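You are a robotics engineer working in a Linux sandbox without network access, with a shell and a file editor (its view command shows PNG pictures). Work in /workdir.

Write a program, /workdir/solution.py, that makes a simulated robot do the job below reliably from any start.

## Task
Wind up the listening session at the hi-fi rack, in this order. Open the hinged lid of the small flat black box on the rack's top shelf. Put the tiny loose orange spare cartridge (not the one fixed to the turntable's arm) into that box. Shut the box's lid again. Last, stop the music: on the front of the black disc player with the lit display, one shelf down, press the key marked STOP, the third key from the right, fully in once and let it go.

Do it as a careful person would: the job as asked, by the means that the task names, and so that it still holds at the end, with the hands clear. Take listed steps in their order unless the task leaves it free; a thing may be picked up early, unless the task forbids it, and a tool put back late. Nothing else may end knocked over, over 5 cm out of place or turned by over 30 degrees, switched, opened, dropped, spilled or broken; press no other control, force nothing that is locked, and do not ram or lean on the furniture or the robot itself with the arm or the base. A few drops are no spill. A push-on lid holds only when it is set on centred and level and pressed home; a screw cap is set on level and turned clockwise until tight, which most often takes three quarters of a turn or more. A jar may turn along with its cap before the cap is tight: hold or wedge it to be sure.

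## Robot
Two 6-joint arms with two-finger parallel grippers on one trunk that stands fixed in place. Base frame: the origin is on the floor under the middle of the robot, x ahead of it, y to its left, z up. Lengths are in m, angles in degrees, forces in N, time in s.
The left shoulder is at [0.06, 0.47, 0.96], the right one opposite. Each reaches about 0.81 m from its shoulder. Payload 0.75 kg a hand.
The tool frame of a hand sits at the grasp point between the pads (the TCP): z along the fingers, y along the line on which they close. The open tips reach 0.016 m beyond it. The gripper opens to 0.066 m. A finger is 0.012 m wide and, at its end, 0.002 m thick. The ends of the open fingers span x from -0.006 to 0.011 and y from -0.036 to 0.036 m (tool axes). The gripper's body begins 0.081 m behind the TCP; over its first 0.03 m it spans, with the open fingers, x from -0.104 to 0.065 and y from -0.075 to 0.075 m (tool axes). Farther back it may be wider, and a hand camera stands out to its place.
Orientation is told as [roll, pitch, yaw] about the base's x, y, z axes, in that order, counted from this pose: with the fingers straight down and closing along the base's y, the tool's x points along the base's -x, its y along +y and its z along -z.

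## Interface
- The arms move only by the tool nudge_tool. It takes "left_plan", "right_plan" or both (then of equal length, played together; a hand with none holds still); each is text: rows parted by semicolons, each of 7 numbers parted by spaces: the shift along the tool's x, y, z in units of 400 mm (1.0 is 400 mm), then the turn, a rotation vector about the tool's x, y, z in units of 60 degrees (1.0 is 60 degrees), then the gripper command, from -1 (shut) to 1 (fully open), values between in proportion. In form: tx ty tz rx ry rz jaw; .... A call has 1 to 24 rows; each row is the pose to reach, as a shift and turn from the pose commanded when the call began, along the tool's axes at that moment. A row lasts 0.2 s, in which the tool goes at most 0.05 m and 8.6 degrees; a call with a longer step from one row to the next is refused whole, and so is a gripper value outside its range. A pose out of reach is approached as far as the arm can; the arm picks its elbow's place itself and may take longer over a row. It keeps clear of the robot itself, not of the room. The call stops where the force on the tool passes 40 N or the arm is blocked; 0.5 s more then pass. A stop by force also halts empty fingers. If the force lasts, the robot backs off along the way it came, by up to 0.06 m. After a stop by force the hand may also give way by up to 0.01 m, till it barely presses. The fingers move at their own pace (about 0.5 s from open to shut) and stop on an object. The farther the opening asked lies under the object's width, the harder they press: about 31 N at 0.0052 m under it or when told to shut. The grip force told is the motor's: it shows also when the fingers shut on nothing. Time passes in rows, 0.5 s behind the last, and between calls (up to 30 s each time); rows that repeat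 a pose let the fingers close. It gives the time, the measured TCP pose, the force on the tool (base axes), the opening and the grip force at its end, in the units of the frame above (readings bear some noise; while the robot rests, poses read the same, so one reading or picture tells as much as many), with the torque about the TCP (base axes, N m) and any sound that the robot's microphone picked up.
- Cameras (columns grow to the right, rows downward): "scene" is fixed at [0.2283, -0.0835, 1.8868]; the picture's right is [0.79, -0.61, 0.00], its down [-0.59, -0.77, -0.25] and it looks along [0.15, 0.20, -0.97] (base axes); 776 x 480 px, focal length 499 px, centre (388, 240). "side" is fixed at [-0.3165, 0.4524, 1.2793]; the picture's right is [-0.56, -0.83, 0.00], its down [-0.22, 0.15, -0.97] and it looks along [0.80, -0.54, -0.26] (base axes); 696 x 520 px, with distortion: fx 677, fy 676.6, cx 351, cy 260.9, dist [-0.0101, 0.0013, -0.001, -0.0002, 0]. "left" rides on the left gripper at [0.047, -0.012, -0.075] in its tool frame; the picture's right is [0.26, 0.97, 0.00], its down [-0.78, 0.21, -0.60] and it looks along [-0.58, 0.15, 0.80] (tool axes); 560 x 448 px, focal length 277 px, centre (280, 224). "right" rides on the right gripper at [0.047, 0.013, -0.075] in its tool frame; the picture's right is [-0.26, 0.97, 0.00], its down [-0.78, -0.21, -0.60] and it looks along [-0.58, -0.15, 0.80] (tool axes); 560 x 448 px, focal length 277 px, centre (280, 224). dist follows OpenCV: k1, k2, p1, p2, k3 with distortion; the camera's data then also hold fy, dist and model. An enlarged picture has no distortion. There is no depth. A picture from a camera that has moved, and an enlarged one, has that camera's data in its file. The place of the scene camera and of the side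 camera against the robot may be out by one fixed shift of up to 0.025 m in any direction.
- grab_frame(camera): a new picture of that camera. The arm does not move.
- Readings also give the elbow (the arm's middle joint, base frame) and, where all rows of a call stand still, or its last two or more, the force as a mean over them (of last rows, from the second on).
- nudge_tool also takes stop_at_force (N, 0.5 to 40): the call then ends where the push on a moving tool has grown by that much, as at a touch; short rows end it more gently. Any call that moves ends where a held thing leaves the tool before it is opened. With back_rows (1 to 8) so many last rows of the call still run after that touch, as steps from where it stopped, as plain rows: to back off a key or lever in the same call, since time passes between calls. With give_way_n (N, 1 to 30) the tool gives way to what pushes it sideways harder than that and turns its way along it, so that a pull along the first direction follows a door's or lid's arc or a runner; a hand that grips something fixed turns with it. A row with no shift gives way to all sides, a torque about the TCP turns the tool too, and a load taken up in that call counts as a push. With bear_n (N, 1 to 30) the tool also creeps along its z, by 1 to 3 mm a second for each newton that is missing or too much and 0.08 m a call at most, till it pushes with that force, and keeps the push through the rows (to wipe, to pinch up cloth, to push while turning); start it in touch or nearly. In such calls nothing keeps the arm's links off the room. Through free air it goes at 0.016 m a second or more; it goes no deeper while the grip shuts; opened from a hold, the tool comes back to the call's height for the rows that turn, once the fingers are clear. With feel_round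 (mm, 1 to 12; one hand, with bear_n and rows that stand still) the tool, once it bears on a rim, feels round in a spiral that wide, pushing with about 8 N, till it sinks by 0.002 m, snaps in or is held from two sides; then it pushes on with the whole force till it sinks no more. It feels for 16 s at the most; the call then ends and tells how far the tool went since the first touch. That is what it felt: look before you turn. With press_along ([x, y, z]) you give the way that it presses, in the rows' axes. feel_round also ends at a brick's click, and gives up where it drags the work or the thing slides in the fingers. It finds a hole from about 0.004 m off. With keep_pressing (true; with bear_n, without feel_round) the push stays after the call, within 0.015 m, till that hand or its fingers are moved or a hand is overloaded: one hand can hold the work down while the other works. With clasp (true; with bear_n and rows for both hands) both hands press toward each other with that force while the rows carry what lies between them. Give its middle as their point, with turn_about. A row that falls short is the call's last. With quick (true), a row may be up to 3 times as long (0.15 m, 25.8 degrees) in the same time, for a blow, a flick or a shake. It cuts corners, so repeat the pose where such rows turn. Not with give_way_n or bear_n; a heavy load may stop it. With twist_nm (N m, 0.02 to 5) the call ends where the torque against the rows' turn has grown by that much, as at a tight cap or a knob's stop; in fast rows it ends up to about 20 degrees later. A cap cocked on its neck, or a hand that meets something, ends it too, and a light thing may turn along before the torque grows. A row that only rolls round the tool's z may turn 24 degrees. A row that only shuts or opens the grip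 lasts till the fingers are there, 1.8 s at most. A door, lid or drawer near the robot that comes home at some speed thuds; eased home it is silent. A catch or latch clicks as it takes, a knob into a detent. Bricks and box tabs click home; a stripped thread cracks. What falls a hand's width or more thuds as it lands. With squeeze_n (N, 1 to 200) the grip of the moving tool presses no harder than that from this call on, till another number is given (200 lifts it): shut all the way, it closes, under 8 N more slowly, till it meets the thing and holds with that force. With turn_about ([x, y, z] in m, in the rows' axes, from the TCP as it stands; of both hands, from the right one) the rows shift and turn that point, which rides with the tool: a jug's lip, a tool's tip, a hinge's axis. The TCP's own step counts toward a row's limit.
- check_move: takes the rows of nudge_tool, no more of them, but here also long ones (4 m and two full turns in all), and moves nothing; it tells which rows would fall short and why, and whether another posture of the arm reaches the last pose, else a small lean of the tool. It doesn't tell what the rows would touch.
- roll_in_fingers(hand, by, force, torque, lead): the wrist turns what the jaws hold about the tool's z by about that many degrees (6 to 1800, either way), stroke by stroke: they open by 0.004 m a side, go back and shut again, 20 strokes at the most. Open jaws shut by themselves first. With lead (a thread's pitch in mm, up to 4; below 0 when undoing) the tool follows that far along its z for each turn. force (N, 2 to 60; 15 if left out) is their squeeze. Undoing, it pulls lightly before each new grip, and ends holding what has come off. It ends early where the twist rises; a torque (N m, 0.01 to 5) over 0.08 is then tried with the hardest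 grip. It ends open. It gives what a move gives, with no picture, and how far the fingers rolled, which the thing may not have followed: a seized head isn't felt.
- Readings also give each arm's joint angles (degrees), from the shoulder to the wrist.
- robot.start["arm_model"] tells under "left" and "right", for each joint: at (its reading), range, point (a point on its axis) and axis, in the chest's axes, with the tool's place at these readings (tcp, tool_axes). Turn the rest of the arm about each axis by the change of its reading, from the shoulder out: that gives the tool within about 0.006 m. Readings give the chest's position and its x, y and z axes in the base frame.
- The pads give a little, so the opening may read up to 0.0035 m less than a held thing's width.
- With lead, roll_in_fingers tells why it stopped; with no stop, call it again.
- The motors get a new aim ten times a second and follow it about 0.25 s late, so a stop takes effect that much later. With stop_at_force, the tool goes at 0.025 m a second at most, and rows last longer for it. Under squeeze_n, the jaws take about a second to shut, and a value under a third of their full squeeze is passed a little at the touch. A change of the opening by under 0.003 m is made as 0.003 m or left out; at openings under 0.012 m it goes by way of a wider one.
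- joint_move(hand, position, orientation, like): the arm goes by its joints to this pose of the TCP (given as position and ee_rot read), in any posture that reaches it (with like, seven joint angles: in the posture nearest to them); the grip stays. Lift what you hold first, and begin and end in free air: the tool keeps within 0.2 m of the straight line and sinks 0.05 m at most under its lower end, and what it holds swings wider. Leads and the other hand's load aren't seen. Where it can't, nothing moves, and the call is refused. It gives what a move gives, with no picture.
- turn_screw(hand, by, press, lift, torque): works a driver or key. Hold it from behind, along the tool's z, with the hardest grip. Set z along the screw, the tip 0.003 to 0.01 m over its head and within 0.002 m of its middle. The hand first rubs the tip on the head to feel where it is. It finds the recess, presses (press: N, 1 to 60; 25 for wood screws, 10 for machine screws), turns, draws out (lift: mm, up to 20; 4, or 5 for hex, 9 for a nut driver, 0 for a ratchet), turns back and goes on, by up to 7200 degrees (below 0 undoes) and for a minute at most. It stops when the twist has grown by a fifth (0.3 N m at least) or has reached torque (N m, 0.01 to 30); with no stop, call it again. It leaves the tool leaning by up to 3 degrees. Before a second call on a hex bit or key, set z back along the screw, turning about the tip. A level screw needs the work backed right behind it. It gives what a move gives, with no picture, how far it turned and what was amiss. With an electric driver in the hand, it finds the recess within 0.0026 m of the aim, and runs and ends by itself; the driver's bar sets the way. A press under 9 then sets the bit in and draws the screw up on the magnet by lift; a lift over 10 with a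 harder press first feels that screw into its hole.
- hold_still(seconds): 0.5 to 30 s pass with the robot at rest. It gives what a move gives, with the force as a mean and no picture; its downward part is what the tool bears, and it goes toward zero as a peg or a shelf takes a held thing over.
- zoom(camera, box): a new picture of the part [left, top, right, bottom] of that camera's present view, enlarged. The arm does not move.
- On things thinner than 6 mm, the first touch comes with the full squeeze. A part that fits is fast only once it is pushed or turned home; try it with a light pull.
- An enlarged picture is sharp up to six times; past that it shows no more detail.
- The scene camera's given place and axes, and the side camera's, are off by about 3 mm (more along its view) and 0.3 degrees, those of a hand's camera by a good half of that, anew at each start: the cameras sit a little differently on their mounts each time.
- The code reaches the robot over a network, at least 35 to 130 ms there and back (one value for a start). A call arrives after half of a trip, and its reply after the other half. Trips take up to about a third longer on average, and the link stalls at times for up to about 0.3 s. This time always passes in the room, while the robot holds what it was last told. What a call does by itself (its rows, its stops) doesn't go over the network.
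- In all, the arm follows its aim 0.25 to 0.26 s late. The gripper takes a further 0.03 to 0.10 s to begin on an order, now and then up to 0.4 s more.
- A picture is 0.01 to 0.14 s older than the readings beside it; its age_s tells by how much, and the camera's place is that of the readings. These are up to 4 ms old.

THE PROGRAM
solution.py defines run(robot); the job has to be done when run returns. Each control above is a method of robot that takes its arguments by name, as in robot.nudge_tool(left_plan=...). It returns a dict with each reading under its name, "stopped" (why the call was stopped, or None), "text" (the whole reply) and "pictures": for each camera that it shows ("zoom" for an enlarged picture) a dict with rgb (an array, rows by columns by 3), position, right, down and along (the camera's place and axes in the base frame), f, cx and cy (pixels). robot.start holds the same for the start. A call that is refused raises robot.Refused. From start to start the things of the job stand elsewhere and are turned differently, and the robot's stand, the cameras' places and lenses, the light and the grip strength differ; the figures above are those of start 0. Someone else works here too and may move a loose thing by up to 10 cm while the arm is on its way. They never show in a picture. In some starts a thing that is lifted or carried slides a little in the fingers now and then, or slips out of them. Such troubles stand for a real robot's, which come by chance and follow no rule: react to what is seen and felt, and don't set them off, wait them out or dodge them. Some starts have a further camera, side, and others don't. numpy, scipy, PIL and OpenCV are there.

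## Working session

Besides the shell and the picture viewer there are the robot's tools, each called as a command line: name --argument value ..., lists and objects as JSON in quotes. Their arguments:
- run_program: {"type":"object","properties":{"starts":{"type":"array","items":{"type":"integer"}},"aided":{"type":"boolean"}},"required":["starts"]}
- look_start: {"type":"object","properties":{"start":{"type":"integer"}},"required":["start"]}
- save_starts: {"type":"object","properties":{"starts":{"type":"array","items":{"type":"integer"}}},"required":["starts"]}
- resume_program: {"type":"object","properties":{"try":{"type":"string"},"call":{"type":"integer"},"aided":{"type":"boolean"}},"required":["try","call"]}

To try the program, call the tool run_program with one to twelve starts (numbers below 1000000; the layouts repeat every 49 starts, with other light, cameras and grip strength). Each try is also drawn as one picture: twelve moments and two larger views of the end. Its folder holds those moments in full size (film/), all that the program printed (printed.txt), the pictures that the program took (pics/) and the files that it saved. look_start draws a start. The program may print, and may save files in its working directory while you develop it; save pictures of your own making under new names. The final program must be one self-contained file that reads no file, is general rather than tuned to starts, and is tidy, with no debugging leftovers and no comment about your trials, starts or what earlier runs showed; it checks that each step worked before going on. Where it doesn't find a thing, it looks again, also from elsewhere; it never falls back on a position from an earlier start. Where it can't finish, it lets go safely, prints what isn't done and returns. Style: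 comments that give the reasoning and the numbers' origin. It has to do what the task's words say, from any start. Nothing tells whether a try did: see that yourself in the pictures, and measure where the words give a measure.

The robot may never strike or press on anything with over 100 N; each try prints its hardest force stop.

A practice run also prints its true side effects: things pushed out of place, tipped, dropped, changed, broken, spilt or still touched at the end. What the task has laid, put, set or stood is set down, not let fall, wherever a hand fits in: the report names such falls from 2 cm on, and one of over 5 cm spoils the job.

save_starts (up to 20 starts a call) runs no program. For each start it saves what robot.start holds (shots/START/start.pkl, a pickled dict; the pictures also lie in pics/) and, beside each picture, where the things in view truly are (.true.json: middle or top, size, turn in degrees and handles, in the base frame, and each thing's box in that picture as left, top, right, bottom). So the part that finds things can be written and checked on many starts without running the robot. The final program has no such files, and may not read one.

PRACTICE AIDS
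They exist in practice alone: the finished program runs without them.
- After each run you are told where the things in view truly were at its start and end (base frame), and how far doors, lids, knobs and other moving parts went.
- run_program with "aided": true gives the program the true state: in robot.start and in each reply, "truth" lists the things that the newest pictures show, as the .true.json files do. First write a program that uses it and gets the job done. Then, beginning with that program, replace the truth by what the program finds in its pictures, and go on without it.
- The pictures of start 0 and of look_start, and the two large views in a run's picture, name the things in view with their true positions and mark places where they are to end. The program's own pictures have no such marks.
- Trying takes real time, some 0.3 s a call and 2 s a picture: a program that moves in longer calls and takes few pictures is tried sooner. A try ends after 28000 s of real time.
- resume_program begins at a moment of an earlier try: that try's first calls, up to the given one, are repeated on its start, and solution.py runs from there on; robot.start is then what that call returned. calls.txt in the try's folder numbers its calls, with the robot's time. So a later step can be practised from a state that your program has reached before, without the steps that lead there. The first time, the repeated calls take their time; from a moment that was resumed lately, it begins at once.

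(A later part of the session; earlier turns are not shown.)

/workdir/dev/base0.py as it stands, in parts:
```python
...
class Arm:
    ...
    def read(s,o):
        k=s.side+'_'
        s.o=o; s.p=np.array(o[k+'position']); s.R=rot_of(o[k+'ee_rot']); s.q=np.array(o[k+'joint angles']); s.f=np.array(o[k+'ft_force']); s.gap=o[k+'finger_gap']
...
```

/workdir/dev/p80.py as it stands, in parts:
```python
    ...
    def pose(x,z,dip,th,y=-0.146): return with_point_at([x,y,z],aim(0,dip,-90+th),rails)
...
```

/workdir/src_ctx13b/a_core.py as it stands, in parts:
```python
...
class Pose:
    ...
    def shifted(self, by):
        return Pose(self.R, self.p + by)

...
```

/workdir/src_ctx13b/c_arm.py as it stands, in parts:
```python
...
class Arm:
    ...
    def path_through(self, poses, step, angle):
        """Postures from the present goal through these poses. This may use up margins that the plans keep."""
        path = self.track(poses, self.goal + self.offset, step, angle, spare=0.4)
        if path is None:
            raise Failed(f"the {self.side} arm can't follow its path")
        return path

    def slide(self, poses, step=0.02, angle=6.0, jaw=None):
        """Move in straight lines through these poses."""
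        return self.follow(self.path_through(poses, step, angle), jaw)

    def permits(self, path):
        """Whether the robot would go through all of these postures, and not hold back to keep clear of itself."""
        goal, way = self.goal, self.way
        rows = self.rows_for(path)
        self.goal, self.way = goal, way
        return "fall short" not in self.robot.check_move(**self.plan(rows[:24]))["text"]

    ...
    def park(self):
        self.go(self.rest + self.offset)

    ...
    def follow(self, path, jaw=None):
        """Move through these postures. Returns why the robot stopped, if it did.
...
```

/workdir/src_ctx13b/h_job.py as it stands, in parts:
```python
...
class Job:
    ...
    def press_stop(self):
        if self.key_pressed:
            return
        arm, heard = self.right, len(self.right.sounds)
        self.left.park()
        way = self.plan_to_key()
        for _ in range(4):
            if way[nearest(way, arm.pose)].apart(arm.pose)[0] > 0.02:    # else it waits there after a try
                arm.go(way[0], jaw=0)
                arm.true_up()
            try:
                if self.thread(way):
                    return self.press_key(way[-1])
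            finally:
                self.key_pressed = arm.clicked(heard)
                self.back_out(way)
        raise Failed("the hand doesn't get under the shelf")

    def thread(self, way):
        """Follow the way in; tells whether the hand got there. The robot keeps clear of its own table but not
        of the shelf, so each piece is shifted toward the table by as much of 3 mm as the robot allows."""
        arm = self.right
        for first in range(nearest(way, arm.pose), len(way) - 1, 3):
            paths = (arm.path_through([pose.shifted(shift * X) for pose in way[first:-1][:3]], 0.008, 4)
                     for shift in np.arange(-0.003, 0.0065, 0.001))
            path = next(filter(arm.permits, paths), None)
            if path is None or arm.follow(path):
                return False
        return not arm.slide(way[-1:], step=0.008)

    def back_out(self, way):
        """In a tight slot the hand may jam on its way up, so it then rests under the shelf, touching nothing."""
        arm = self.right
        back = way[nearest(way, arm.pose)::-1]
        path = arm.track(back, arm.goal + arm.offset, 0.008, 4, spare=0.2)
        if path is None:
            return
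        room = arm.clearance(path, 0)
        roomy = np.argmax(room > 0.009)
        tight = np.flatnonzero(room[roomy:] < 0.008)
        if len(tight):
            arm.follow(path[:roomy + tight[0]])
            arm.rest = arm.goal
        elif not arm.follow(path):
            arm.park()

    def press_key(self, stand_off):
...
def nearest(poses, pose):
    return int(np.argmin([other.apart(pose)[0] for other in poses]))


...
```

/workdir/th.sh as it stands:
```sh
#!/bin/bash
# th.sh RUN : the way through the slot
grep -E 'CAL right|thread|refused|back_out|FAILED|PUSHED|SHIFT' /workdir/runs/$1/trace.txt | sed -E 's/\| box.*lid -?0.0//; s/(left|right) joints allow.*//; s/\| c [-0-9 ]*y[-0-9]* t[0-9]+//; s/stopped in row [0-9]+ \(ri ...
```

```bash
cd /workdir; cat src/e_survey.py; cat dev/p79.py; cat mk.sh
```

```text
# ---------------------------------------------------------------- calibrating an arm against the room
# The joints read some degrees off, which puts the fingers centimetres off. Nearly all straight
# edges in the room run along x, y or z, so the offsets are those that make them do so in the pictures.

OFFSET_SPREAD = np.radians([1, 0.6, 0.6, 2.5, 2.5, 4])    # how far each joint tends to be off

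# Edges of the turntable: the axis that it runs along, then the other two coordinates.
RACK_EDGES = [(0, 0, 0.080), (0, 0, 0.033), (0, -0.0075, COVER_Z), (0, -0.472, COVER_Z),
              (1, 0, 0.080), (1, 0.0015, 0.033), (1, 0.0105, COVER_Z), (1, 0.0395, 0.008)]
# The record's label and the top of the brass weight: middle and radius.
RACK_DISCS = [((0.219, -0.187, 0.110), 0.050), ((0.040, -0.058, 0.120), 0.0215)]
# The x and the y of the rack's origin at which the arms can work at it (base frame).
RACK_RANGE = [(0.25, 0.65), (-0.05, 0.40)]


def slant(lines):
    """Angle of each line (the rays of its two ends) from each axis, how well it shows, and the line's length."""
    middle = lines.sum(1) / np.linalg.norm(lines.sum(1), axis=1, keepdims=True)
    half = (lines[:, 1] - lines[:, 0]) / 2
    normals, length = np.cross(middle[:, None], np.eye(3)), np.linalg.norm(half, axis=1)
    clear = np.linalg.norm(normals, axis=2)    # small where the axis points at the camera
    return (normals @ half[:, :, None])[..., 0] / (clear * length[:, None]), clear, length


def calibrate(arm, reach):
    """Fit the joint offsets to all of the arm's pictures, then seek the rack within reach of its place."""
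    views = arm.views
    owner = np.concatenate([np.full(len(view.lines), i) for i, view in enumerate(views)])
    in_tool = np.concatenate([view.lines @ view.mount.R.T for view in views])
    joints, each = np.array([view.joints for view in views]), np.arange(len(owner))

    def lines(offset):
        return in_tool @ np.swapaxes(arm.kin.chain(joints + offset)[0], 1, 2)[owner]

    for tolerance in np.repeat(np.radians([4, 2, 1, 0.5, 0.3]), 3):
        angles, clear, length = slant(lines(arm.offset))
        axis = (np.abs(angles) + (clear < 0.25)).argmin(1)
        spread = np.hypot(tolerance, 0.25 / views[0].f / length)    # a line's ends are good to 0.25 px
        miss = np.abs(angles[each, axis]) / spread
        weight = 0.8 / spread / (1 + (miss / 1.5) ** 2)
        arm.offset = least_squares(lambda x: np.r_[slant(lines(x))[0][each, axis] * weight, x / OFFSET_SPREAD],
                                   arm.offset, x_scale=OFFSET_SPREAD, max_nfev=3).x

    # Each line votes for the shifts of the rack that lay one of the turntable's edges on it.
    eyes = np.array([(arm.pose_at(view.joints + arm.offset) @ view.mount).p for view in views])[owner]
    rays = lines(arm.offset).sum(1)
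    across, up = np.arange(-reach, reach, 0.0005), np.arange(-0.01, 0.01, 0.0005)
    votes = np.zeros((2, len(across), len(up))) - 0.2 * (across[:, None] / reach) ** 2    # in doubt, stay
    for along, place, height in RACK_EDGES:
        other, use = 1 - along, (axis == along) & (miss < 2)
        flat = rays[use] / np.hypot(rays[use, other], rays[use, 2])[:, None]
        du, dz = place - eyes[use, other], height - eyes[use, 2]
        depth = du * flat[:, other] + dz * flat[:, 2]
        met = eyes[use, along] + depth * flat[:, along]
        on_it = (depth > 0) & (np.abs(met - (0.2, -0.24)[along]) < 0.25)
        off = (du + across[:, None, None]) * flat[:, 2] - (dz + up[:, None]) * flat[:, other]
        votes[other] += np.exp(-0.5 * (off / 0.001) ** 2) @ (np.minimum(length[use], 0.2) * on_it)
    level = votes.max(1).sum(0).argmax()
    arm.origin = arm.origin + [*across[votes[:, :, level].argmax(1)], up[level]]
    for view in views:
        view.camera = arm.pose_at(view.joints + arm.offset) @ view.mount
    return votes[:, :, level].max(1).min()


def find_rack(view):
    """Rough origin of the rack from the scene camera, by the yellow discs on the black turntable; or None."""
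    x, y = np.meshgrid(*[np.arange(low - 0.1, high + 0.1, 0.004) for low, high in RACK_RANGE])
    u, v = np.mgrid[-25:26, -25:26] * 0.004
    radius, sector = np.hypot(u, v), np.floor(np.arctan2(u, v) / np.pi * 4) % 8

    def mean(image, part):
        return cv2.filter2D(image, -1, np.float32(part) / part.sum())[25:-25, 25:-25]

    score = 0
    for place, size in RACK_DISCS:
        pixels = view.pixels(np.stack([x, y, 0 * x + SHELF_Z], -1) + place)
        red, green, blue = np.moveaxis(view.sample(view.log, pixels), -1, 0)
        shown = np.float32(view.shows(pixels))
        yellow = (np.minimum(red, green) * 1.5 - blue) * shown
        around = (radius > size + 0.008) & (radius < 2 * size)
        parts = [radius < 0.9 * size] + [around & (sector == i) for i in range(8)]
        disc, *ring = (mean(yellow, part) / (mean(shown, part) + 1e-3) for part in parts)
        score = score + (disc - np.sort(ring, 0)[-2]) * np.minimum(mean(shown, parts[0]) * 3, 1)
    _, best, _, (column, row) = cv2.minMaxLoc(score)
    if best < 0.75:    # both discs score about 2, one about 1, other things 0.7 at most
        return None
    return np.array([x[row + 25, column + 25], y[row + 25, column + 25], SHELF_Z])
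_send2=Arm.send
def _s2(A,rows,**k):
    nt=A.robot.nudge_tool
    r=_send2(A,rows,**k); return r
_take=Arm.take
def _tk(A,reply):
    t=reply.get('text','')
    if FELL_SHORT in t: log('TEXT',' '.join(l for l in t.split('\n') if not l.startswith(('left_','right_','chest','clock')))[:500])
    _take(A,reply)
Arm.take=_tk
_perm=Arm.permits
def _p(A,path):
    r=_perm(A,path)
    if not r: log('   refused')
    return r
Arm.permits=_p
_pk=Job.push_key
def _pk2(J,key,R):
    log('KEYAT',(key*1000).round(1)); r=_pk(J,key,R); log('PUSHED',r); return r
Job.push_key=_pk2
_prk=Job.press_key
def _prk2(J,so):
    for i in range(1): _prk(J,so)
Job.press_key=_prk2
_fi=Failed.__init__
Failed.__init__=lambda e,*a:(log("FAILED",*a,_who()),_fi(e,*a))[1]
def run(robot):
    begin(robot); J=Job(robot)
    try:
        J.look_round(); J.attempt(J.press_stop)
    except Failed as e: print('FAILED',e)
    finally: dump()
#!/bin/bash
cd /workdir; cat src/*.py dev/dbg.py dev/trace.py "$@" > solution.py
```

```bash
cd /workdir; for s in 88 33 82; do echo == $s; ./th.sh 089_start$s | head -40; done; grep -h 'CAL' runs/089_start*/trace.txt | cut -c1-120
```

```text
== 88
   CAL right 6 [-0. -0.13 -0.13 -0.89 -1.21 0.78] [ 3. -0.5 0. ] 0.18461064795474363
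   thread n4 t108 tip -112 -237 -125 h2 d85 f -3 -7 3 
   thread n4 t109 tip -118 -236 -133 h130 d89 f -6 -11 3 
   thread n4 t111 tip -129 -237 -138 h177 d83 f -5 -11 2 
   thread n4 t112 tip -134 -236 -140 h177 d78 f -6 -10 4 
   thread n4 t114 tip -134 -237 -140 h178 d74 f -7 -11 4 
   thread n4 t115 tip -122 -237 -143 h179 d76 f -3 -7 2 
   thread n4 t116 tip -106 -235 -147 h176 d80 f -1 -2 4 
   thread n4 t118 tip -90 -235 -147 h172 d84 f 3 10 -1 
r3 thread n4 t120 tip -81 -230 -143 h130 d88 f -3 0 30 
r1 thread n4 t122 tip -80 -229 -139 h75 d88 f 0 0 -1 STOP the force on the tool passed its limit 
   back_out n15 t125 tip -132 -239 -143 h179 d75 f 6 11 -8 
   thread n4 t127 tip -135 -237 -140 h179 d76 f -6 -10 3 
   thread n4 t128 tip -130 -238 -141 h178 d74 f -6 -10 3 
   thread n4 t130 tip -116 -238 -145 h178 d77 f -3 -7 4 
   thread n4 t131 tip -101 -237 -147 h177 d81 f 0 0 -1 
r5 thread n5 t133 tip -82 -239 -150 h174 d85 f 1 2 4 
r3 thread n4 t134 tip -73 -238 -159 h21 d89 f 2 3 4 
r1 thread n4 t136 tip -63 -238 -166 h0 d84 f -2 -6 4 
   thread n4 t137 tip -57 -240 -173 h0 d81 f 0 0 4 
   thread n4 t139 tip -41 -238 -176 h0 d74 f 2 3 4 
   thread n4 t140 tip -31 -239 -182 h0 d70 f 0 1 5 
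   thread n4 t142 tip -23 -239 -187 h0 d66 f -2 -7 6 
   thread n4 t143 tip -12 -239 -190 h0 d62 f -4 -6 6 
   thread n4 t145 tip -1 -239 -186 h0 d54 f 1 2 4 
   thread n16 t148 tip 1 -353 -188 h0 d55 f 1 6 -11 
   PUSHED True
   back_out n26 t172 tip -31 -242 -181 h0 d70 f -2 -1 -8 
== 33
   CAL right 6 [-0.87 -0.02 -0.02 2.58 -0.8 -2. ] [ 7.5 5.5 -1. ] 0.1995779105707564
   thread n4 t112 tip -114 -237 -124 h3 d85 f -4 -9 2 
   thread n4 t113 tip -121 -237 -132 h99 d89 f -6 -11 3 
   thread n4 t115 tip -131 -236 -137 h173 d83 f -6 -10 3 
   thread n4 t116 tip -139 -237 -142 h178 d78 f -6 -13 4 
   thread n4 t118 tip -141 -237 -140 h179 d73 f -7 -13 3 
   thread n4 t119 tip -132 -237 -144 h179 d73 f -5 -11 4 
   thread n4 t121 tip -116 -237 -148 h178 d77 f 0 0 0 
r5 thread n5 t122 tip -102 -237 -151 h-179 d81 f -10 -13 6 LEAN wrist 13 N
r5 thread n4 t124 tip -83 -234 -153 h166 d87 f 1 4 7 LEAN wrist 14 N
r2 thread n4 t126 tip -73 -237 -163 h14 d87 f 1 2 4 LEAN wrist 17 N
   thread n4 t127 tip -65 -237 -170 h3 d83 f 2 4 4 
   thread n4 t129 tip -56 -236 -178 h2 d79 f 0 0 4 
   thread n4 t130 tip -43 -238 -181 h0 d73 f 2 1 5 
   thread n4 t132 tip -34 -238 -186 h1 d70 f 1 2 5 
   thread n4 t133 tip -26 -237 -190 h1 d66 f 3 2 4 
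   thread n4 t134 tip -17 -237 -194 h0 d62 f -2 -9 6 
   thread n5 t136 tip -4 -238 -189 h0 d55 f 0 1 4 
   thread n16 t140 tip -1 -352 -190 h0 d55 f 3 9 -12 
   PUSHED True
   back_out n31 t164 tip -48 -242 -180 h-2 d75 f -1 -2 -8 
== 82
   CAL right 6 [-0.59 0.02 0.02 2.62 -0.94 -1.74] [ 5. 6.5 -3.5] 0.211014319472702
   thread n4 t111 tip -116 -242 -121 h-2 d85 f -4 -13 2 
   thread n4 t113 tip -123 -240 -127 h-166 d89 f -4 -12 3 
   thread n4 t114 tip -134 -242 -133 h179 d83 f -6 -13 3 
   thread n4 t115 tip -140 -241 -136 h179 d78 f -6 -13 3 
   thread n4 t117 tip -142 -240 -136 h-179 d73 f -7 -14 3 
   thread n4 t118 tip -134 -240 -140 h-179 d73 f -7 -11 4 
   thread n4 t120 tip -119 -241 -143 h-178 d77 f -4 -6 3 
   thread n4 t121 tip -102 -240 -147 h-179 d81 f 1 3 -3 
r6 thread n5 t123 tip -85 -239 -150 h177 d86 f 0 1 5 
r4 thread n4 t124 tip -73 -240 -158 h1 d88 f 2 3 5 
r3 thread n4 t126 tip -66 -241 -165 h3 d84 f -1 -3 5 
r1 thread n4 t127 tip -60 -240 -173 h1 d81 f 1 2 5 
   thread n4 t129 tip -44 -241 -175 h0 d73 f 2 3 5 
   thread n4 t130 tip -34 -241 -181 h0 d69 f 1 0 5 
   thread n4 t132 tip -27 -238 -183 h1 d66 f 0 -4 5 
   thread n4 t133 tip -18 -242 -188 h0 d62 f -4 -11 6 
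   thread n5 t135 tip -6 -243 -185 h0 d55 f 0 -1 5 
   thread n16 t138 tip -5 -354 -187 h0 d55 f 3 10 -13 
   PUSHED True
   back_out n29 t157 tip -39 -243 -180 h-1 d72 f -1 0 -9 
CAL left 7 [-0.34 -0.03 -0.03  0.21  2.05 -0.23] [-2.5  5.  -2. ] 1.4105412125934582
CAL right 6 [-0.87 -0.02 -0.02  2.58 -0.8  -2.  ] [ 7.5  5.5 -1. ] 0.1995779105707564
CAL left 7 [-0.32  0.16  0.16 -0.13  0.8   0.37] [-1.   0.5 -3. ] 1.6362507409159672
CAL right 6 [ 0.14 -0.08 -0.08 -0.91 -1.44  0.97] [ 5.  -3.5 -1.5] 0.24862749928604766
CAL left 7 [-0.63 -0.06 -0.06  0.08  1.98 -0.41] [-4.   6.  -3.5] 0.956425033506389
CAL right 6 [-0.59  0.02  0.02  2.62 -0.94 -1.74] [ 5.   6.5 -3.5] 0.211014319472702
CAL left 7 [-0.22  0.14  0.14 -0.23  0.79  0.54] [-1.   1.5 -3.5] 1.2934467743770686
CAL right 6 [-0.   -0.13 -0.13 -0.89 -1.21  0.78] [ 3.  -0.5  0. ] 0.18461064795474363
```

```bash
cd /workdir; cat dev/trace.py | head -70; grep -h 'TEXT' runs/089_start39/trace.txt | head -3
```

```text
import sys as _sys, time as _time
_LOG=open('trace.txt','w'); LAST={}; MOVES=[]
def log(*a): print(*a,file=_LOG,flush=True)
def true_state(A):
    o=A.reply; b=tr(o,'stylus box'); l=tr(o,'stylus box lid'); c=tr(o,'spare cartridge'); O=LAST.get('origin'); s=''
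    if O is None: return s
    mm=lambda v:' '.join('%d'%x for x in np.round((np.array(v)-O)*1000))
    if b: s+='box %s y%d t%d'%(mm(b['centre']),wrap(b['yaw']+90),b['tilt'])
    if l: s+=' lid %.1f'%l['now']
    k=tr(o,'disc player stop key')
    if k and k['now']>1e-4: s+=' KEY %.1f'%(k['now']*1000)
    if c: s+=' | c %s y%d t%d'%(mm(c['centre']),c['yaw'],c['tilt'])
    return s
def _who():
    f=_sys._getframe(2)
    while f and not isinstance(f.f_locals.get('self'),Job) and f.f_code.co_name not in('run','probe'): f=f.f_back
    return '%s:%d'%(f.f_code.co_name[:12],f.f_lineno) if f else '?'
_send=Arm.send
def _tsend(A,rows,**k):
    j0=A.joints; c0=A.commanded; r=_send(A,rows,**k); P=A.pose; z=P.R[:,2]
    aims=[]; q=j0
    for row in [c0]+rows:
        q2=A.kin.solve(row,q); q=q if q2 is None else q2; aims.append(q)
    MOVES.append((A.side,_who(),j0,np.array(aims),A.joints,r))
    log('%-16s %s n%-2d t%.0f tip %s h%d d%d g%d f %s | %s%s'%(_who(),A.side[0],len(rows),A.reply['clock'],' '.join('%d'%v for v in np.round(P@[0.002,0,TIP_Z]*1000)),np.degrees(np.arctan2(z[1],z[0])),np.degrees(np.arcsin(-z[2])),A.gap*1000,' '.join('%d'%v for v in A.reply[A.side+'_ft_force']),true_state(A),' STOP '+r[:70] if r else ''),' '.join(l for l in A.reply['text'].split('\n') if l and not l.startswith(('left_','right_','chest','clock','stopped','left joints','right joints')))[:160])
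    return r
Arm.send=_tsend
_look=Arm.look
def _tlook(A):
    o=A.robot.grab_frame(camera=A.side); A.views.append(View(o['pictures'][A.side],A)); o=dict(o,side=A.side,joints=A.joints,gap=A.gap,who=_who(),offset=A.offset,origin=A.origin); A.views[-1].o=o; SHOTS.append(o)
    return A.views[-1]
Arm.look=_tlook
_cal=calibrate
def calibrate(A,reach):
    r=_cal(A,reach); log('CAL',A.side,len(A.views),np.degrees(A.offset).round(2),None if LAST.get('origin') is None else ((A.origin-LAST['origin'])*1000).round(1),r); return r
def begin(robot):
    SHOTS.append(dict(robot.start)); LAST['origin']=true_origin(robot.start)
    if LAST['origin'] is None and robot.start.get('truth'): LAST['origin']=true_origin(robot.grab_frame(camera='right'))
    SHOTS[0]['origin']=LAST['origin']
def side_shot(robot,X,r=0.1,cam='side'):
    if cam not in robot.start['pictures']: return
    v=View(robot.start['pictures'][cam]); X=np.array(X)+LAST['origin']; u,w=v.pixels(X); k=v.f*r/np.linalg.norm(X-v.camera.p); H,W=v.rgb.shape[:2]
    b=[max(0,int(u-k*1.3)),max(0,int(w-k)),min(W,int(u+k*1.3)),min(H,int(w+k))]
    if b[2]-b[0]>20 and b[3]-b[1]>20: robot.zoom(camera=cam,box=b)
def dump(): pickle.dump(SHOTS,open('shots.pkl','wb')); pickle.dump(MOVES,open('moves.pkl','wb'))
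def tbox(A):
    b=tr(A.reply,'stylus box'); return Pose(yawed(b['yaw']+90),np.r_[b['centre'][:2],SHELF_Z]-LAST['origin'])
TEXT right hand out of reach, approached as far as the arm can: row 1 (row 1: the arm would meet the robot's body; short by 0.005 m and 1.0 degrees) right joints allow a turn about the tool's z of: [200.0, -140.0] stops so far: 1, the hardest at 57 N
TEXT right hand out of reach, approached as far as the arm can: row 2 (row 2: the arm would meet the robot's body; short by 0.003 m and 0.0 degrees) right joints allow a turn about the tool's z of: [0.0, 0.0] stops so far: 1, the hardest at 57 N
TEXT right hand out of reach, approached as far as the arm can: row 1 (row 1: the arm would meet the robot's body; short by 0.004 m and 1.0 degrees) right joints allow a turn about the tool's z of: [180.0, 0.0] stops so far: 1, the hardest at 57 N
```

```bash
cd /workdir; python3 - <<'EOF'
p='src/h_job.py'; s=open(p).read()
a=s.index('    def thread(self, way):'); b=s.index('    def back_out(self, way):')
s=s[:a]+'''    def thread(self, way, least):
        """Follow a way through the slot in pieces, shifted at least this far from the robot's table and as much
        further as the robot asks for to keep clear of itself. Tells whether the hand got to the end."""
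        arm, at = self.right, nearest(way, self.right.pose)
        while at < len(way) - 1:
            for shift in np.arange(least, 0.0125, 0.001):    # any further, the wrist would lean on the shelf
                path = arm.path_through([pose.shifted(shift * X) for pose in way[at:-1][:3]], 0.008, 4)
                if arm.permits(path):
                    break
            else:
                return False
            if arm.follow(path) or arm.force[2] > 15:    # friction gives up to 7 N: the rails rest on the table's edge
                at, least = max(at - 1, 0), shift + 0.003
            else:
                at += 3
        return not arm.slide(way[-1:], step=0.008)

'''+s[b:]
s=s.replace('''                if self.thread(way):
''','''                if self.thread(way, -0.003):    # the robot guards against its table, but not against the shelf
''')
s=s.replace('''        elif not arm.follow(path):
            arm.park()
''','''        elif not arm.follow(path) or self.thread(back, 0):
            arm.park()
''')
open(p,'w').write(s)
EOF
awk 'length>120' src/*.py; ./mk.sh dev/p79.py
```

```text
(no output)
```

run_program --starts '[39,88,137,131]' --aided true

```text
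start 39: the program ran to its end; ended at 170 s after 132 calls; force stops 1, the hardest at 50 N; side effects: none; picture: runs/090_start39/film.png
truly, at the start (base frame, m): stylus box lid middle [0.329, 0.215, 0.916], turned to -0.0 degrees (shut 0.0, open 105.0); spare cartridge middle [0.307, -0.13, 0.893], turned -90.0 degrees; stylus box middle [0.33, 0.215, 0.899], turned -81.0 degrees; disc player stop key middle [0.348, -0.208, 0.701], slid to -0.0 (shut 0.0, open 0.002); brass weight middle [0.365, 0.086, 0.986], turned -90.0 degrees; black turntable start key middle [0.365, -0.261, 0.98], slid to -0.0 (shut 0.0, open 0.002); black turntable speed key middle [0.365, -0.221, 0.98], slid to -0.0 (shut 0.0, open 0.002); black turntable cue lever middle [0.582, -0.276, 0.985], turned to -0.0 degrees (shut 0.0, open 50.0); record middle [0.54, -0.046, 0.995], turned -90.0 degrees; black turntable platter middle [0.54, -0.046, 0.981], turned to -0.0 degrees (shut 0.0, open 360.0); turntable lid middle [0.521, -0.096, 1.028], turned to -0.0 degrees (shut 0.0, open 75.0); fir cone middle [0.401, -0.828, 0.967], turned -96.0 degrees; black turntable arm tube middle [0.636, -0.246, 1.022], turned to -0.1 degrees (shut 0.0, open 14.0); black turntable tonearm middle [0.643, -0.246, 1.016], turned to -0.0 degrees (shut 0.0, open 51.0)
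truly, at the end (base frame, m): stylus box lid middle [0.329, 0.215, 0.916], turned to -0.0 degrees (shut 0.0, open 105.0); spare cartridge middle [0.307, -0.13, 0.893], turned -90.0 degrees; stylus box middle [0.33, 0.215, 0.899], turned -81.0 degrees; disc player stop key middle [0.348, -0.208, 0.701], slid to -0.0 (shut 0.0, open 0.002); disc player open key middle [0.348, -0.08, 0.701], slid to -0.0 (shut 0.0, open 0.002); disc player play key middle [0.348, -0.13, 0.701], slid to -0.0 (shut 0.0, open 0.002); disc player pause key middle [0.348, -0.17, 0.701], slid to -0.0 (shut 0.0, open 0.002); fir cone middle [0.39, -0.015, 0.791], turned -86.0 degrees; fir cone middle [0.4, -0.19, 0.789], turned -88.0 degrees; fir cone middle [0.445, -0.088, 0.79], turned -93.0 degrees; disc tray middle [0.441, 0.025, 0.726], slid to 0.0 (shut 0.0, open 0.15); disc player power key middle [0.348, 0.085, 0.675], slid to -0.0 (shut 0.0, open 0.002); disc player middle [0.525, -0.1, 0.698], turned -90.0 degrees; black turntable speed key middle [0.365, -0.221, 0.98], slid to -0.0 (shut 0.0, open 0.002); black turntable start key middle [0.365, -0.261, 0.98], slid to -0.0 (shut 0.0, open 0.002); black turntable middle [0.527, -0.096, 0.952], turned -90.0 degrees
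truly, parts that move: stylus box lid turns from 0 (shut) to 105 (open) degrees: -0 at the start, -0 to -0 on the way, -0 at the end; disc player stop key slides from 0 (shut) to 2 (open) mm: -0 at the start, -0 to 2 on the way, -0 at the end; black turntable start key slides from 0 (shut) to 2 (open) mm: -0 at the start, -0 to -0 on the way, -0 at the end; black turntable speed key slides from 0 (shut) to 2 (open) mm: -0 at the start, -0 to -0 on the way, -0 at the end; black turntable cue lever turns from 0 (shut) to 50 (open) degrees: -0 at the start, -0 to -0 on the way, -0 at the end; black turntable platter turns from 0 (shut) to 360 (open) degrees: -0 at the start, -0 to -0 on the way, -0 at the end; turntable lid turns from 0 (shut) to 75 (open) degrees: -0 at the start, -0 to -0 on the way, -0 at the end; black turntable arm tube turns from 0 (shut) to 14 (open) degrees: -0.1 at the start, -0.1 to -0.1 on the way, -0.1 at the end

start 88: the program ran to its end; ended at 165 s after 127 calls; force stops 0; side effects: none; picture: runs/090_start88/film.png
truly, at the start (base frame, m): stylus box lid middle [0.329, 0.215, 0.916], turned to -0.0 degrees (shut 0.0, open 105.0); spare cartridge middle [0.307, -0.13, 0.893], turned -90.0 degrees; stylus box middle [0.33, 0.215, 0.899], turned -81.0 degrees; disc player stop key middle [0.348, -0.208, 0.701], slid to -0.0 (shut 0.0, open 0.002); brass weight middle [0.365, 0.086, 0.986], turned -90.0 degrees; black turntable start key middle [0.365, -0.261, 0.98], slid to -0.0 (shut 0.0, open 0.002); black turntable speed key middle [0.365, -0.221, 0.98], slid to -0.0 (shut 0.0, open 0.002); black turntable cue lever middle [0.582, -0.276, 0.985], turned to -0.0 degrees (shut 0.0, open 50.0); record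 middle [0.54, -0.046, 0.995], turned -90.0 degrees; black turntable platter middle [0.54, -0.046, 0.981], turned to -0.0 degrees (shut 0.0, open 360.0); turntable lid middle [0.521, -0.096, 1.028], turned to -0.0 degrees (shut 0.0, open 75.0); fir cone middle [0.401, -0.828, 0.967], turned -96.0 degrees; black turntable arm tube middle [0.636, -0.246, 1.022], turned to -0.1 degrees (shut 0.0, open 14.0); fir cone middle [0.39, -0.015, 0.791], turned -86.0 degrees; black turntable tonearm middle [0.643, -0.246, 1.016], turned to -0.0 degrees (shut 0.0, open 51.0)
truly, at the end (base frame, m): stylus box lid middle [0.329, 0.215, 0.916], turned to -0.0 degrees (shut 0.0, open 105.0); spare cartridge middle [0.307, -0.13, 0.893], turned -90.0 degrees; stylus box middle [0.33, 0.215, 0.899], turned -81.0 degrees; disc player stop key middle [0.348, -0.208, 0.701], slid to -0.0 (shut 0.0, open 0.002); disc player open key middle [0.348, -0.08, 0.701], slid to -0.0 (shut 0.0, open 0.002); disc player play key middle [0.348, -0.13, 0.701], slid to -0.0 (shut 0.0, open 0.002); disc player pause key middle [0.348, -0.17, 0.701], slid to -0.0 (shut 0.0, open 0.002); fir cone middle [0.39, -0.015, 0.791], turned -86.0 degrees; fir cone middle [0.4, -0.19, 0.789], turned -88.0 degrees; disc player back key middle [0.348, -0.248, 0.701], slid to -0.0 (shut 0.0, open 0.002); disc player power key middle [0.348, 0.085, 0.675], slid to -0.0 (shut 0.0, open 0.002); disc tray middle [0.441, 0.025, 0.726], slid to 0.0 (shut 0.0, open 0.15); disc player next key middle [0.348, -0.284, 0.701], slid to -0.0 (shut 0.0, open 0.002); disc player middle [0.525, -0.1, 0.698], turned -90.0 degrees; red ornament middle [0.35, -0.349, 0.649], turned -90.0 degrees; black turntable speed key middle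 [0.365, -0.221, 0.98], slid to -0.0 (shut 0.0, open 0.002)
truly, parts that move: stylus box lid turns from 0 (shut) to 105 (open) degrees: -0 at the start, -0 to -0 on the way, -0 at the end; disc player stop key slides from 0 (shut) to 2 (open) mm: -0 at the start, -0 to 2 on the way, -0 at the end; black turntable start key slides from 0 (shut) to 2 (open) mm: -0 at the start, -0 to -0 on the way, -0 at the end; black turntable speed key slides from 0 (shut) to 2 (open) mm: -0 at the start, -0 to -0 on the way, -0 at the end; black turntable cue lever turns from 0 (shut) to 50 (open) degrees: -0 at the start, -0 to -0 on the way, -0 at the end; black turntable platter turns from 0 (shut) to 360 (open) degrees: -0 at the start, -0 to -0 on the way, -0 at the end; turntable lid turns from 0 (shut) to 75 (open) degrees: -0 at the start, -0 to -0 on the way, -0 at the end; black turntable arm tube turns from 0 (shut) to 14 (open) degrees: -0.1 at the start, -0.1 to -0.1 on the way, -0.1 at the end

start 137: the program ran to its end; ended at 163 s after 126 calls; force stops 0; side effects: none; picture: runs/090_start137/film.png
truly, at the start (base frame, m): stylus box lid middle [0.329, 0.215, 0.916], turned to -0.0 degrees (shut 0.0, open 105.0); spare cartridge middle [0.307, -0.13, 0.893], turned -90.0 degrees; stylus box middle [0.33, 0.215, 0.899], turned -81.0 degrees; disc player stop key middle [0.348, -0.208, 0.701], slid to -0.0 (shut 0.0, open 0.002); brass weight middle [0.365, 0.086, 0.986], turned -90.0 degrees; black turntable start key middle [0.365, -0.261, 0.98], slid to -0.0 (shut 0.0, open 0.002); black turntable speed key middle [0.365, -0.221, 0.98], slid to -0.0 (shut 0.0, open 0.002); black turntable cue lever middle [0.582, -0.276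, 0.985], turned to -0.0 degrees (shut 0.0, open 50.0); fir cone middle [0.401, -0.828, 0.967], turned -96.0 degrees; black turntable arm tube middle [0.636, -0.246, 1.022], turned to -0.1 degrees (shut 0.0, open 14.0); black turntable tonearm middle [0.643, -0.246, 1.016], turned to -0.0 degrees (shut 0.0, open 51.0); record middle [0.54, -0.046, 0.995], turned -90.0 degrees; black turntable platter middle [0.54, -0.046, 0.981], turned to -0.0 degrees (shut 0.0, open 360.0)
truly, at the end (base frame, m): stylus box lid middle [0.329, 0.215, 0.916], turned to -0.0 degrees (shut 0.0, open 105.0); spare cartridge middle [0.307, -0.13, 0.893], turned -90.0 degrees; stylus box middle [0.33, 0.215, 0.899], turned -81.0 degrees; disc player stop key middle [0.348, -0.208, 0.701], slid to -0.0 (shut 0.0, open 0.002); disc player open key middle [0.348, -0.08, 0.701], slid to -0.0 (shut 0.0, open 0.002); disc player play key middle [0.348, -0.13, 0.701], slid to -0.0 (shut 0.0, open 0.002); disc player pause key middle [0.348, -0.17, 0.701], slid to -0.0 (shut 0.0, open 0.002); fir cone middle [0.39, -0.015, 0.791], turned -86.0 degrees; disc player back key middle [0.348, -0.248, 0.701], slid to -0.0 (shut 0.0, open 0.002); disc player power key middle [0.348, 0.085, 0.675], slid to -0.0 (shut 0.0, open 0.002); disc player next key middle [0.348, -0.284, 0.701], slid to -0.0 (shut 0.0, open 0.002); disc tray middle [0.441, 0.025, 0.726], slid to 0.0 (shut 0.0, open 0.15); disc player middle [0.525, -0.1, 0.698], turned -90.0 degrees; red ornament middle [0.35, -0.349, 0.649], turned -90.0 degrees; black turntable speed key middle [0.365, -0.221, 0.98], slid to -0.0 (shut 0.0, open 0.002); black turntable start key middle [0.365, -0.261, 0.98], slid to -0.0 (shut 0.0, open 0.002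)
truly, parts that move: stylus box lid turns from 0 (shut) to 105 (open) degrees: -0 at the start, -0 to -0 on the way, -0 at the end; disc player stop key slides from 0 (shut) to 2 (open) mm: -0 at the start, -0 to 2 on the way, -0 at the end; black turntable start key slides from 0 (shut) to 2 (open) mm: -0 at the start, -0 to -0 on the way, -0 at the end; black turntable speed key slides from 0 (shut) to 2 (open) mm: -0 at the start, -0 to -0 on the way, -0 at the end; black turntable cue lever turns from 0 (shut) to 50 (open) degrees: -0 at the start, -0 to -0 on the way, -0 at the end; black turntable arm tube turns from 0 (shut) to 14 (open) degrees: -0.1 at the start, -0.1 to -0.1 on the way, -0.1 at the end; black turntable tonearm turns from 0 (shut) to 51 (open) degrees: -0 at the start, -0 to -0 on the way, -0 at the end; black turntable platter turns from 0 (shut) to 360 (open) degrees: -0 at the start, -0 to -0 on the way, -0 at the end

start 131: the program ran to its end; ended at 162 s after 135 calls; force stops 0; side effects: none; picture: runs/090_start131/film.png
truly, at the start (base frame, m): stylus box lid middle [0.361, 0.214, 0.916], turned to -0.0 degrees (shut 0.0, open 105.0); spare cartridge middle [0.302, -0.155, 0.893], turned -165.0 degrees; stylus box middle [0.36, 0.214, 0.899], turned 89.0 degrees; disc player stop key middle [0.348, -0.208, 0.701], slid to -0.0 (shut 0.0, open 0.002); brass weight middle [0.365, 0.086, 0.986], turned -90.0 degrees; black turntable start key middle [0.365, -0.261, 0.98], slid to -0.0 (shut 0.0, open 0.002); black turntable speed key middle [0.365, -0.221, 0.98], slid to -0.0 (shut 0.0, open 0.002); black turntable cue lever middle [0.582, -0.276, 0.985], turned to -0.0 degrees (shut 0.0, open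 50.0); fir cone middle [0.401, -0.828, 0.967], turned -96.0 degrees; record middle [0.54, -0.046, 0.995], turned -90.0 degrees; black turntable arm tube middle [0.636, -0.246, 1.022], turned to -0.1 degrees (shut 0.0, open 14.0); black turntable platter middle [0.54, -0.046, 0.981], turned to -0.0 degrees (shut 0.0, open 360.0); black turntable tonearm middle [0.643, -0.246, 1.016], turned to -0.0 degrees (shut 0.0, open 51.0); turntable lid middle [0.521, -0.096, 1.028], turned to -0.0 degrees (shut 0.0, open 75.0)
truly, at the end (base frame, m): stylus box lid middle [0.361, 0.214, 0.916], turned to -0.0 degrees (shut 0.0, open 105.0); spare cartridge middle [0.302, -0.155, 0.893], turned -165.0 degrees; stylus box middle [0.36, 0.214, 0.899], turned 89.0 degrees; disc player stop key middle [0.348, -0.208, 0.701], slid to -0.0 (shut 0.0, open 0.002); disc player open key middle [0.348, -0.08, 0.701], slid to -0.0 (shut 0.0, open 0.002); disc player play key middle [0.348, -0.13, 0.701], slid to -0.0 (shut 0.0, open 0.002); disc player pause key middle [0.348, -0.17, 0.701], slid to -0.0 (shut 0.0, open 0.002); fir cone middle [0.39, -0.015, 0.791], turned -86.0 degrees; disc player back key middle [0.348, -0.248, 0.701], slid to -0.0 (shut 0.0, open 0.002); disc tray middle [0.441, 0.025, 0.726], slid to 0.0 (shut 0.0, open 0.15); disc player power key middle [0.348, 0.085, 0.675], slid to -0.0 (shut 0.0, open 0.002); disc player next key middle [0.348, -0.284, 0.701], slid to -0.0 (shut 0.0, open 0.002); disc player middle [0.525, -0.1, 0.698], turned -90.0 degrees; red ornament middle [0.35, -0.349, 0.649], turned -90.0 degrees; black turntable speed key middle [0.365, -0.221, 0.98], slid to -0.0 (shut 0.0, open 0.002); black turntable middle [0.527, -0.096, 0.952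], turned -90.0 degrees
truly, parts that move: stylus box lid turns from 0 (shut) to 105 (open) degrees: -0 at the start, -0 to -0 on the way, -0 at the end; disc player stop key slides from 0 (shut) to 2 (open) mm: -0 at the start, -0 to 2 on the way, -0 at the end; black turntable start key slides from 0 (shut) to 2 (open) mm: -0 at the start, -0 to -0 on the way, -0 at the end; black turntable speed key slides from 0 (shut) to 2 (open) mm: -0 at the start, -0 to -0 on the way, -0 at the end; black turntable cue lever turns from 0 (shut) to 50 (open) degrees: -0 at the start, -0 to -0 on the way, -0 at the end; black turntable arm tube turns from 0 (shut) to 14 (open) degrees: -0.1 at the start, -0.1 to -0.1 on the way, -0.1 at the end; black turntable platter turns from 0 (shut) to 360 (open) degrees: -0 at the start, -0 to -0 on the way, -0 at the end; black turntable tonearm turns from 0 (shut) to 51 (open) degrees: -0 at the start, -0 to -0 on the way, -0 at the end
```

```bash
cd /workdir; for s in 39 88 137 131; do echo == $s; ./th.sh 090_start$s | awk 'NR==1||NR>6' | head -14; done
```

```text
== 39
   CAL right 6 [ 0.14 -0.05 -0.05 -0.96 -1.4 1.05] [ 5. -4.5 -2. ] 0.20292066547141077
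   thread n4 t120 tip -130 -234 -144 h179 d74 f -5 -9 4 
   thread n4 t121 tip -116 -235 -147 h178 d78 f -2 -5 5 
   thread n4 t123 tip -102 -234 -148 h176 d81 f -6 -4 7 
r6 thread n5 t125 tip -87 -228 -144 h157 d86 f -3 0 28 
   thread n5 t127 tip -82 -234 -150 h172 d85 f -1 -1 9 LEAN wrist 18 N
   thread n4 t128 tip -70 -236 -160 h2 d88 f 2 3 5 LEAN wrist 20 N
   thread n4 t130 tip -61 -236 -168 h1 d84 f 0 0 5 
   thread n4 t131 tip -54 -234 -176 h2 d81 f -1 -5 4 
   thread n4 t132 tip -39 -236 -179 h0 d74 f 2 3 4 
   thread n4 t134 tip -30 -235 -184 h1 d70 f 0 2 4 
   thread n4 t135 tip -21 -236 -188 h0 d66 f 1 0 5 
   thread n4 t137 tip -13 -235 -193 h0 d63 f -4 -9 6 
   thread n4 t138 tip 3 -235 -188 h0 d55 f 1 2 4 
== 88
   CAL right 6 [-0.04 -0.11 -0.11 -0.92 -1.32 0.73] [ 4. -0.5 -1. ] 0.26642104443440745
   thread n4 t118 tip -122 -235 -141 h177 d76 f -1 -1 0 
   thread n4 t120 tip -107 -235 -144 h175 d80 f -2 -2 2 
   thread n4 t121 tip -93 -236 -146 h174 d84 f 2 6 1 
r3 thread n4 t123 tip -82 -230 -142 h136 d88 f -6 -3 30 
   thread n5 t124 tip -76 -237 -152 h169 d88 f 2 3 4 
   thread n4 t126 tip -64 -237 -160 h8 d86 f 1 2 4 
   thread n4 t127 tip -55 -237 -167 h1 d82 f 1 1 5 
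   thread n4 t129 tip -44 -238 -172 h1 d77 f 2 3 3 
   thread n4 t130 tip -33 -238 -177 h0 d72 f 0 0 5 
   thread n4 t132 tip -25 -238 -181 h0 d68 f 2 2 3 
   thread n4 t133 tip -15 -238 -185 h0 d64 f 0 0 3 
   thread n4 t134 tip -6 -238 -189 h0 d60 f 3 1 4 
   thread n4 t136 tip 3 -238 -184 h0 d54 f 2 2 4 
== 137
   CAL right 6 [ 0.03 -0.1 -0.1 -0.88 -1.34 1. ] [ 5.5 -1. -2. ] 0.18340776076335544
   thread n4 t121 tip -129 -239 -143 h179 d74 f -5 -9 4 
   thread n4 t122 tip -115 -239 -146 h179 d78 f -6 -9 4 
   thread n4 t124 tip -102 -238 -147 h179 d81 f -3 -2 6 
r4 thread n5 t126 tip -87 -232 -143 h154 d87 f -3 2 24 
   thread n5 t128 tip -82 -238 -148 h172 d86 f 0 2 3 
   thread n4 t129 tip -71 -241 -160 h-13 d89 f 0 -1 5 
   thread n4 t130 tip -60 -240 -166 h0 d84 f 2 2 5 
   thread n4 t132 tip -53 -241 -175 h0 d81 f 0 -1 5 
   thread n4 t133 tip -38 -240 -177 h0 d74 f 1 2 5 
   thread n4 t135 tip -29 -241 -183 h0 d71 f 0 0 5 
   thread n4 t136 tip -19 -239 -186 h0 d66 f 1 3 4 
   thread n4 t138 tip -9 -238 -190 h0 d63 f -1 -3 5 
   thread n4 t139 tip 4 -240 -186 h0 d55 f 1 1 3 
== 131
   CAL right 6 [-0.61 0.01 0.01 2.61 -0.91 -1.88] [ 2. 2. -4.5] 0.24103220990811627
   thread n4 t121 tip -127 -240 -142 h-179 d74 f -6 -11 5 
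   thread n4 t122 tip -112 -240 -146 h-178 d78 f 0 0 -2 
   thread n4 t124 tip -98 -238 -146 h177 d82 f 3 10 -2 
r8 thread n5 t126 tip -76 -238 -150 h176 d88 f 0 0 10 LEAN wrist 23 N
r3 thread n4 t127 tip -69 -239 -161 h0 d87 f 2 3 4 LEAN wrist 22 N
r2 thread n4 t129 tip -60 -240 -168 h-1 d82 f 1 3 5 
   thread n4 t130 tip -52 -240 -174 h0 d78 f 2 3 5 
   thread n4 t132 tip -39 -239 -177 h0 d73 f 3 4 5 
   thread n4 t133 tip -32 -240 -183 h0 d69 f 0 1 5 
   thread n4 t134 tip -21 -240 -187 h0 d65 f 0 0 5 
   thread n4 t136 tip -14 -240 -193 h0 d61 f -2 -7 6 
   thread n3 t137 tip -4 -241 -188 h0 d55 f 1 5 2 
   thread n16 t141 tip -3 -355 -190 h0 d55 f 3 9 -13 
```

```bash
cd /workdir; grep -n STOP runs/090_start39/trace.txt | cut -c1-220; tail -32 runs/090_start39/trace.txt | sed -E 's/\| box.*lid -?0.0//; s/(left|right) joints allow.*//; s/\| c [-0-9 ]*y[-0-9]* t[0-9]+//' | cut -c1-170; grep -n -i 'stop' runs/090_start39/calls.txt | head
```

```text
74:free_tip:1478    r n5  t158 tip 18 -351 -184 h0 d55 g0 f 0 -3 0 | box 2 71 13 y9 t0 lid -0.0 | c -21 -274 7 y-90 t0 STOP stopped in row 5 (right hand): the force on the tool passed its limit  stops so far: 1, the hard
   refused
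   refused
   refused
   refused
   refused
   refused
thread:1403      r n5  t125 tip -87 -228 -144 h157 d86 g0 f -3 0 28   
thread:1403      r n5  t127 tip -82 -234 -150 h172 d85 g0 f -1 -1 9   the right wrist leant on something, up to 18 N
thread:1403      r n4  t128 tip -70 -236 -160 h2 d88 g0 f 2 3 5   the right wrist leant on something, up to 20 N
thread:1403      r n4  t130 tip -61 -236 -168 h1 d84 g0 f 0 0 5   
thread:1403      r n4  t131 tip -54 -234 -176 h2 d81 g0 f -1 -5 4   
thread:1403      r n4  t132 tip -39 -236 -179 h0 d74 g0 f 2 3 4   
thread:1403      r n4  t134 tip -30 -235 -184 h1 d70 g0 f 0 2 4   
thread:1403      r n4  t135 tip -21 -236 -188 h0 d66 g0 f 1 0 5   
thread:1403      r n4  t137 tip -13 -235 -193 h0 d63 g0 f -4 -9 6   
thread:1403      r n4  t138 tip 3 -235 -188 h0 d55 g0 f 1 2 4   
thread:1407      r n16 t142 tip -4 -349 -190 h0 d55 g0 f 2 8 -10   
seek_key:1505    r n5  t144 tip -1 -326 -199 h1 d54 g0 f -2 -7 7   
line_up:1447     r n11 t147 tip 9 -345 -183 h1 d55 g0 f -5 -6 7   
line_up:1447     r n7  t149 tip 9 -348 -181 h0 d54 g0 f -5 -5 7   
line_up:1447     r n7  t151 tip 8 -350 -180 h0 d55 g0 f -4 -4 6   
KEYAT [  18.  -350.5 -180.5]
push_key:1460    r n2  t152 tip 12 -350 -181 h0 d55 g0 f -5 -4 7   
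push_key:1460    r n2  t153 tip 15 -350 -182 h0 d54 g0 f -4 -5 6   
push_key:1460    r n2  t154 tip 17 -350 -183 h0 d55 g0 f -8 -6 7  KEY 0.4  
push_key:1460    r n2  t155 tip 19 -349 -183 h0 d55 g0 f -9 -6 8  KEY 1.7  heard: click
push_key:1463    r n3  t156 tip 19 -349 -185 h0 d56 g0 f -12 -2 -2  KEY 2.0  
PUSHED True
free_tip:1478    r n5  t158 tip 18 -351 -184 h0 d55 g0 f 0 -3 0   STOP stopped in row 5 (right hand): the force on the tool passed its limit  stops so far: 1, the hardest
free_tip:1478    r n10 t161 tip 12 -351 -181 h-35 d54 g0 f -4 -9 5   stops so far: 1, the hardest at 50 N
press_key:1433   r n11 t164 tip -2 -357 -187 h0 d55 g0 f 2 8 -11   stops so far: 1, the hardest at 50 N
back_out:1420    r n27 t170 tip -37 -243 -181 h-1 d72 g0 f -2 -2 -9   stops so far: 1, the hardest at 50 N
```

```bash
cd /workdir; for f in runs/07[6-9]_*/trace.txt runs/08*_*/trace.txt; do grep -E '^(thread|press_stop)' $f | awk -v f=$f '{for(i=1;i<=NF;i++) if($i=="f"){z=$(i+3); if(z>m) {m=z; l=$0}}} END{if(m>9) print m, f, substr(l,1,80)}'; done | sort -rn | head -30
```

```text
35 runs/084_start299/trace.txt thread:1400      r n4  t116 tip -75 -228 -137 h31 d85 g0 f -3 -2 35 | box 61 71 
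33 runs/089_start39/trace.txt thread:1400      r n6  t134 tip -82 -225 -142 h115 d88 g0 f -3 -1 33 | box 2 71 
30 runs/089_start88/trace.txt thread:1400      r n4  t120 tip -81 -230 -143 h130 d88 g0 f -3 0 30 | box 2 71 1
26 runs/083_start312/trace.txt thread:1400      r n4  t344 tip -83 -230 -143 h136 d87 g0 f -3 1 26 | box 2 48 1
19 runs/084_start250/trace.txt thread:1400      r n5  t114 tip -83 -233 -143 h143 d88 g0 f -3 -3 19 | box 61 71
11 runs/085_start174/trace.txt thread:1400      r n3  t99 tip -1 -352 -184 h0 d24 g0 f -8 -7 11 | box 4 63 13 y
11 runs/085_start172/trace.txt thread:1400      r n5  t96 tip -13 -353 -188 h0 d28 g0 f -7 -5 11 | box 2 51 13 
11 runs/076_start76/trace.txt press_stop:1353  l n15 t327 tip -270 281 295 h-13 d82 g57 f 9 0 11 | box 2 69 13
11 runs/076_start74/trace.txt thread:1371      r n5  t313 tip -8 -354 -189 h0 d27 g0 f -7 -6 11 | box 3 51 13 
10 runs/085_start98/trace.txt thread:1400      r n3  t95 tip -3 -353 -188 h0 d25 g0 f -5 -7 10 | box -2 73 13 
10 runs/085_start176/trace.txt thread:1400      r n4  t96 tip -22 -353 -153 h0 d27 g0 f -7 -5 10 | box 2 51 13 
10 runs/085_start169/trace.txt thread:1400      r n3  t96 tip -3 -353 -187 h0 d25 g0 f -6 -6 10 | box 40 69 13 
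10 runs/085_start163/trace.txt thread:1400      r n5  t93 tip -13 -354 -191 h0 d28 g0 f -8 -8 10 | box 2 51 13 
10 runs/084_start176/trace.txt thread:1400      r n5  t100 tip -12 -351 -189 h0 d28 g0 f -7 -5 10 | box 2 51 13
10 runs/084_start174/trace.txt thread:1400      r n4  t92 tip -21 -351 -148 h0 d27 g0 f -7 -8 10 | box 4 63 13 
10 runs/084_start172/trace.txt thread:1400      r n4  t92 tip -24 -351 -151 h0 d28 g0 f -7 -5 10 | box 2 51 13 
10 runs/083_start176/trace.txt thread:1400      r n4  t372 tip -22 -352 -150 h0 d27 g0 f -7 -6 10 | box 0 55 13
10 runs/083_start174/trace.txt thread:1400      r n5  t316 tip -11 -352 -185 h0 d27 g0 f -7 -8 10 | box -16 43 
10 runs/083_start172/trace.txt thread:1400      r n5  t397 tip -13 -352 -187 h0 d28 g0 f -7 -6 10 | box -1 55 1
10 runs/083_start169/trace.txt thread:1400      r n3  t317 tip -5 -353 -188 h0 d24 g0 f -8 -6 10 | box 43 69 13
10 runs/080_start125/trace.txt press_stop:1356  l n15 t303 tip -273 286 291 h-15 d82 g57 f 11 0 10 | box 35 57 
10 runs/076_start98/trace.txt thread:1371      r n3  t357 tip -3 -351 -185 h0 d24 g0 f -5 -7 10 | box 1 70 13 
10 runs/076_start78/trace.txt press_stop:1353  l n16 t333 tip -278 329 296 h-22 d80 g57 f 8 0 10 | box 6 47 13
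10 runs/076_start75/trace.txt thread:1371      r n4  t353 tip -4 -349 -186 h0 d30 g0 f -4 -10 10 | box 91 45 1
10 runs/076_start114/trace.txt thread:1371      r n5  t311 tip -9 -352 -191 h0 d27 g0 f -8 -11 10 | box 0 52 13
```

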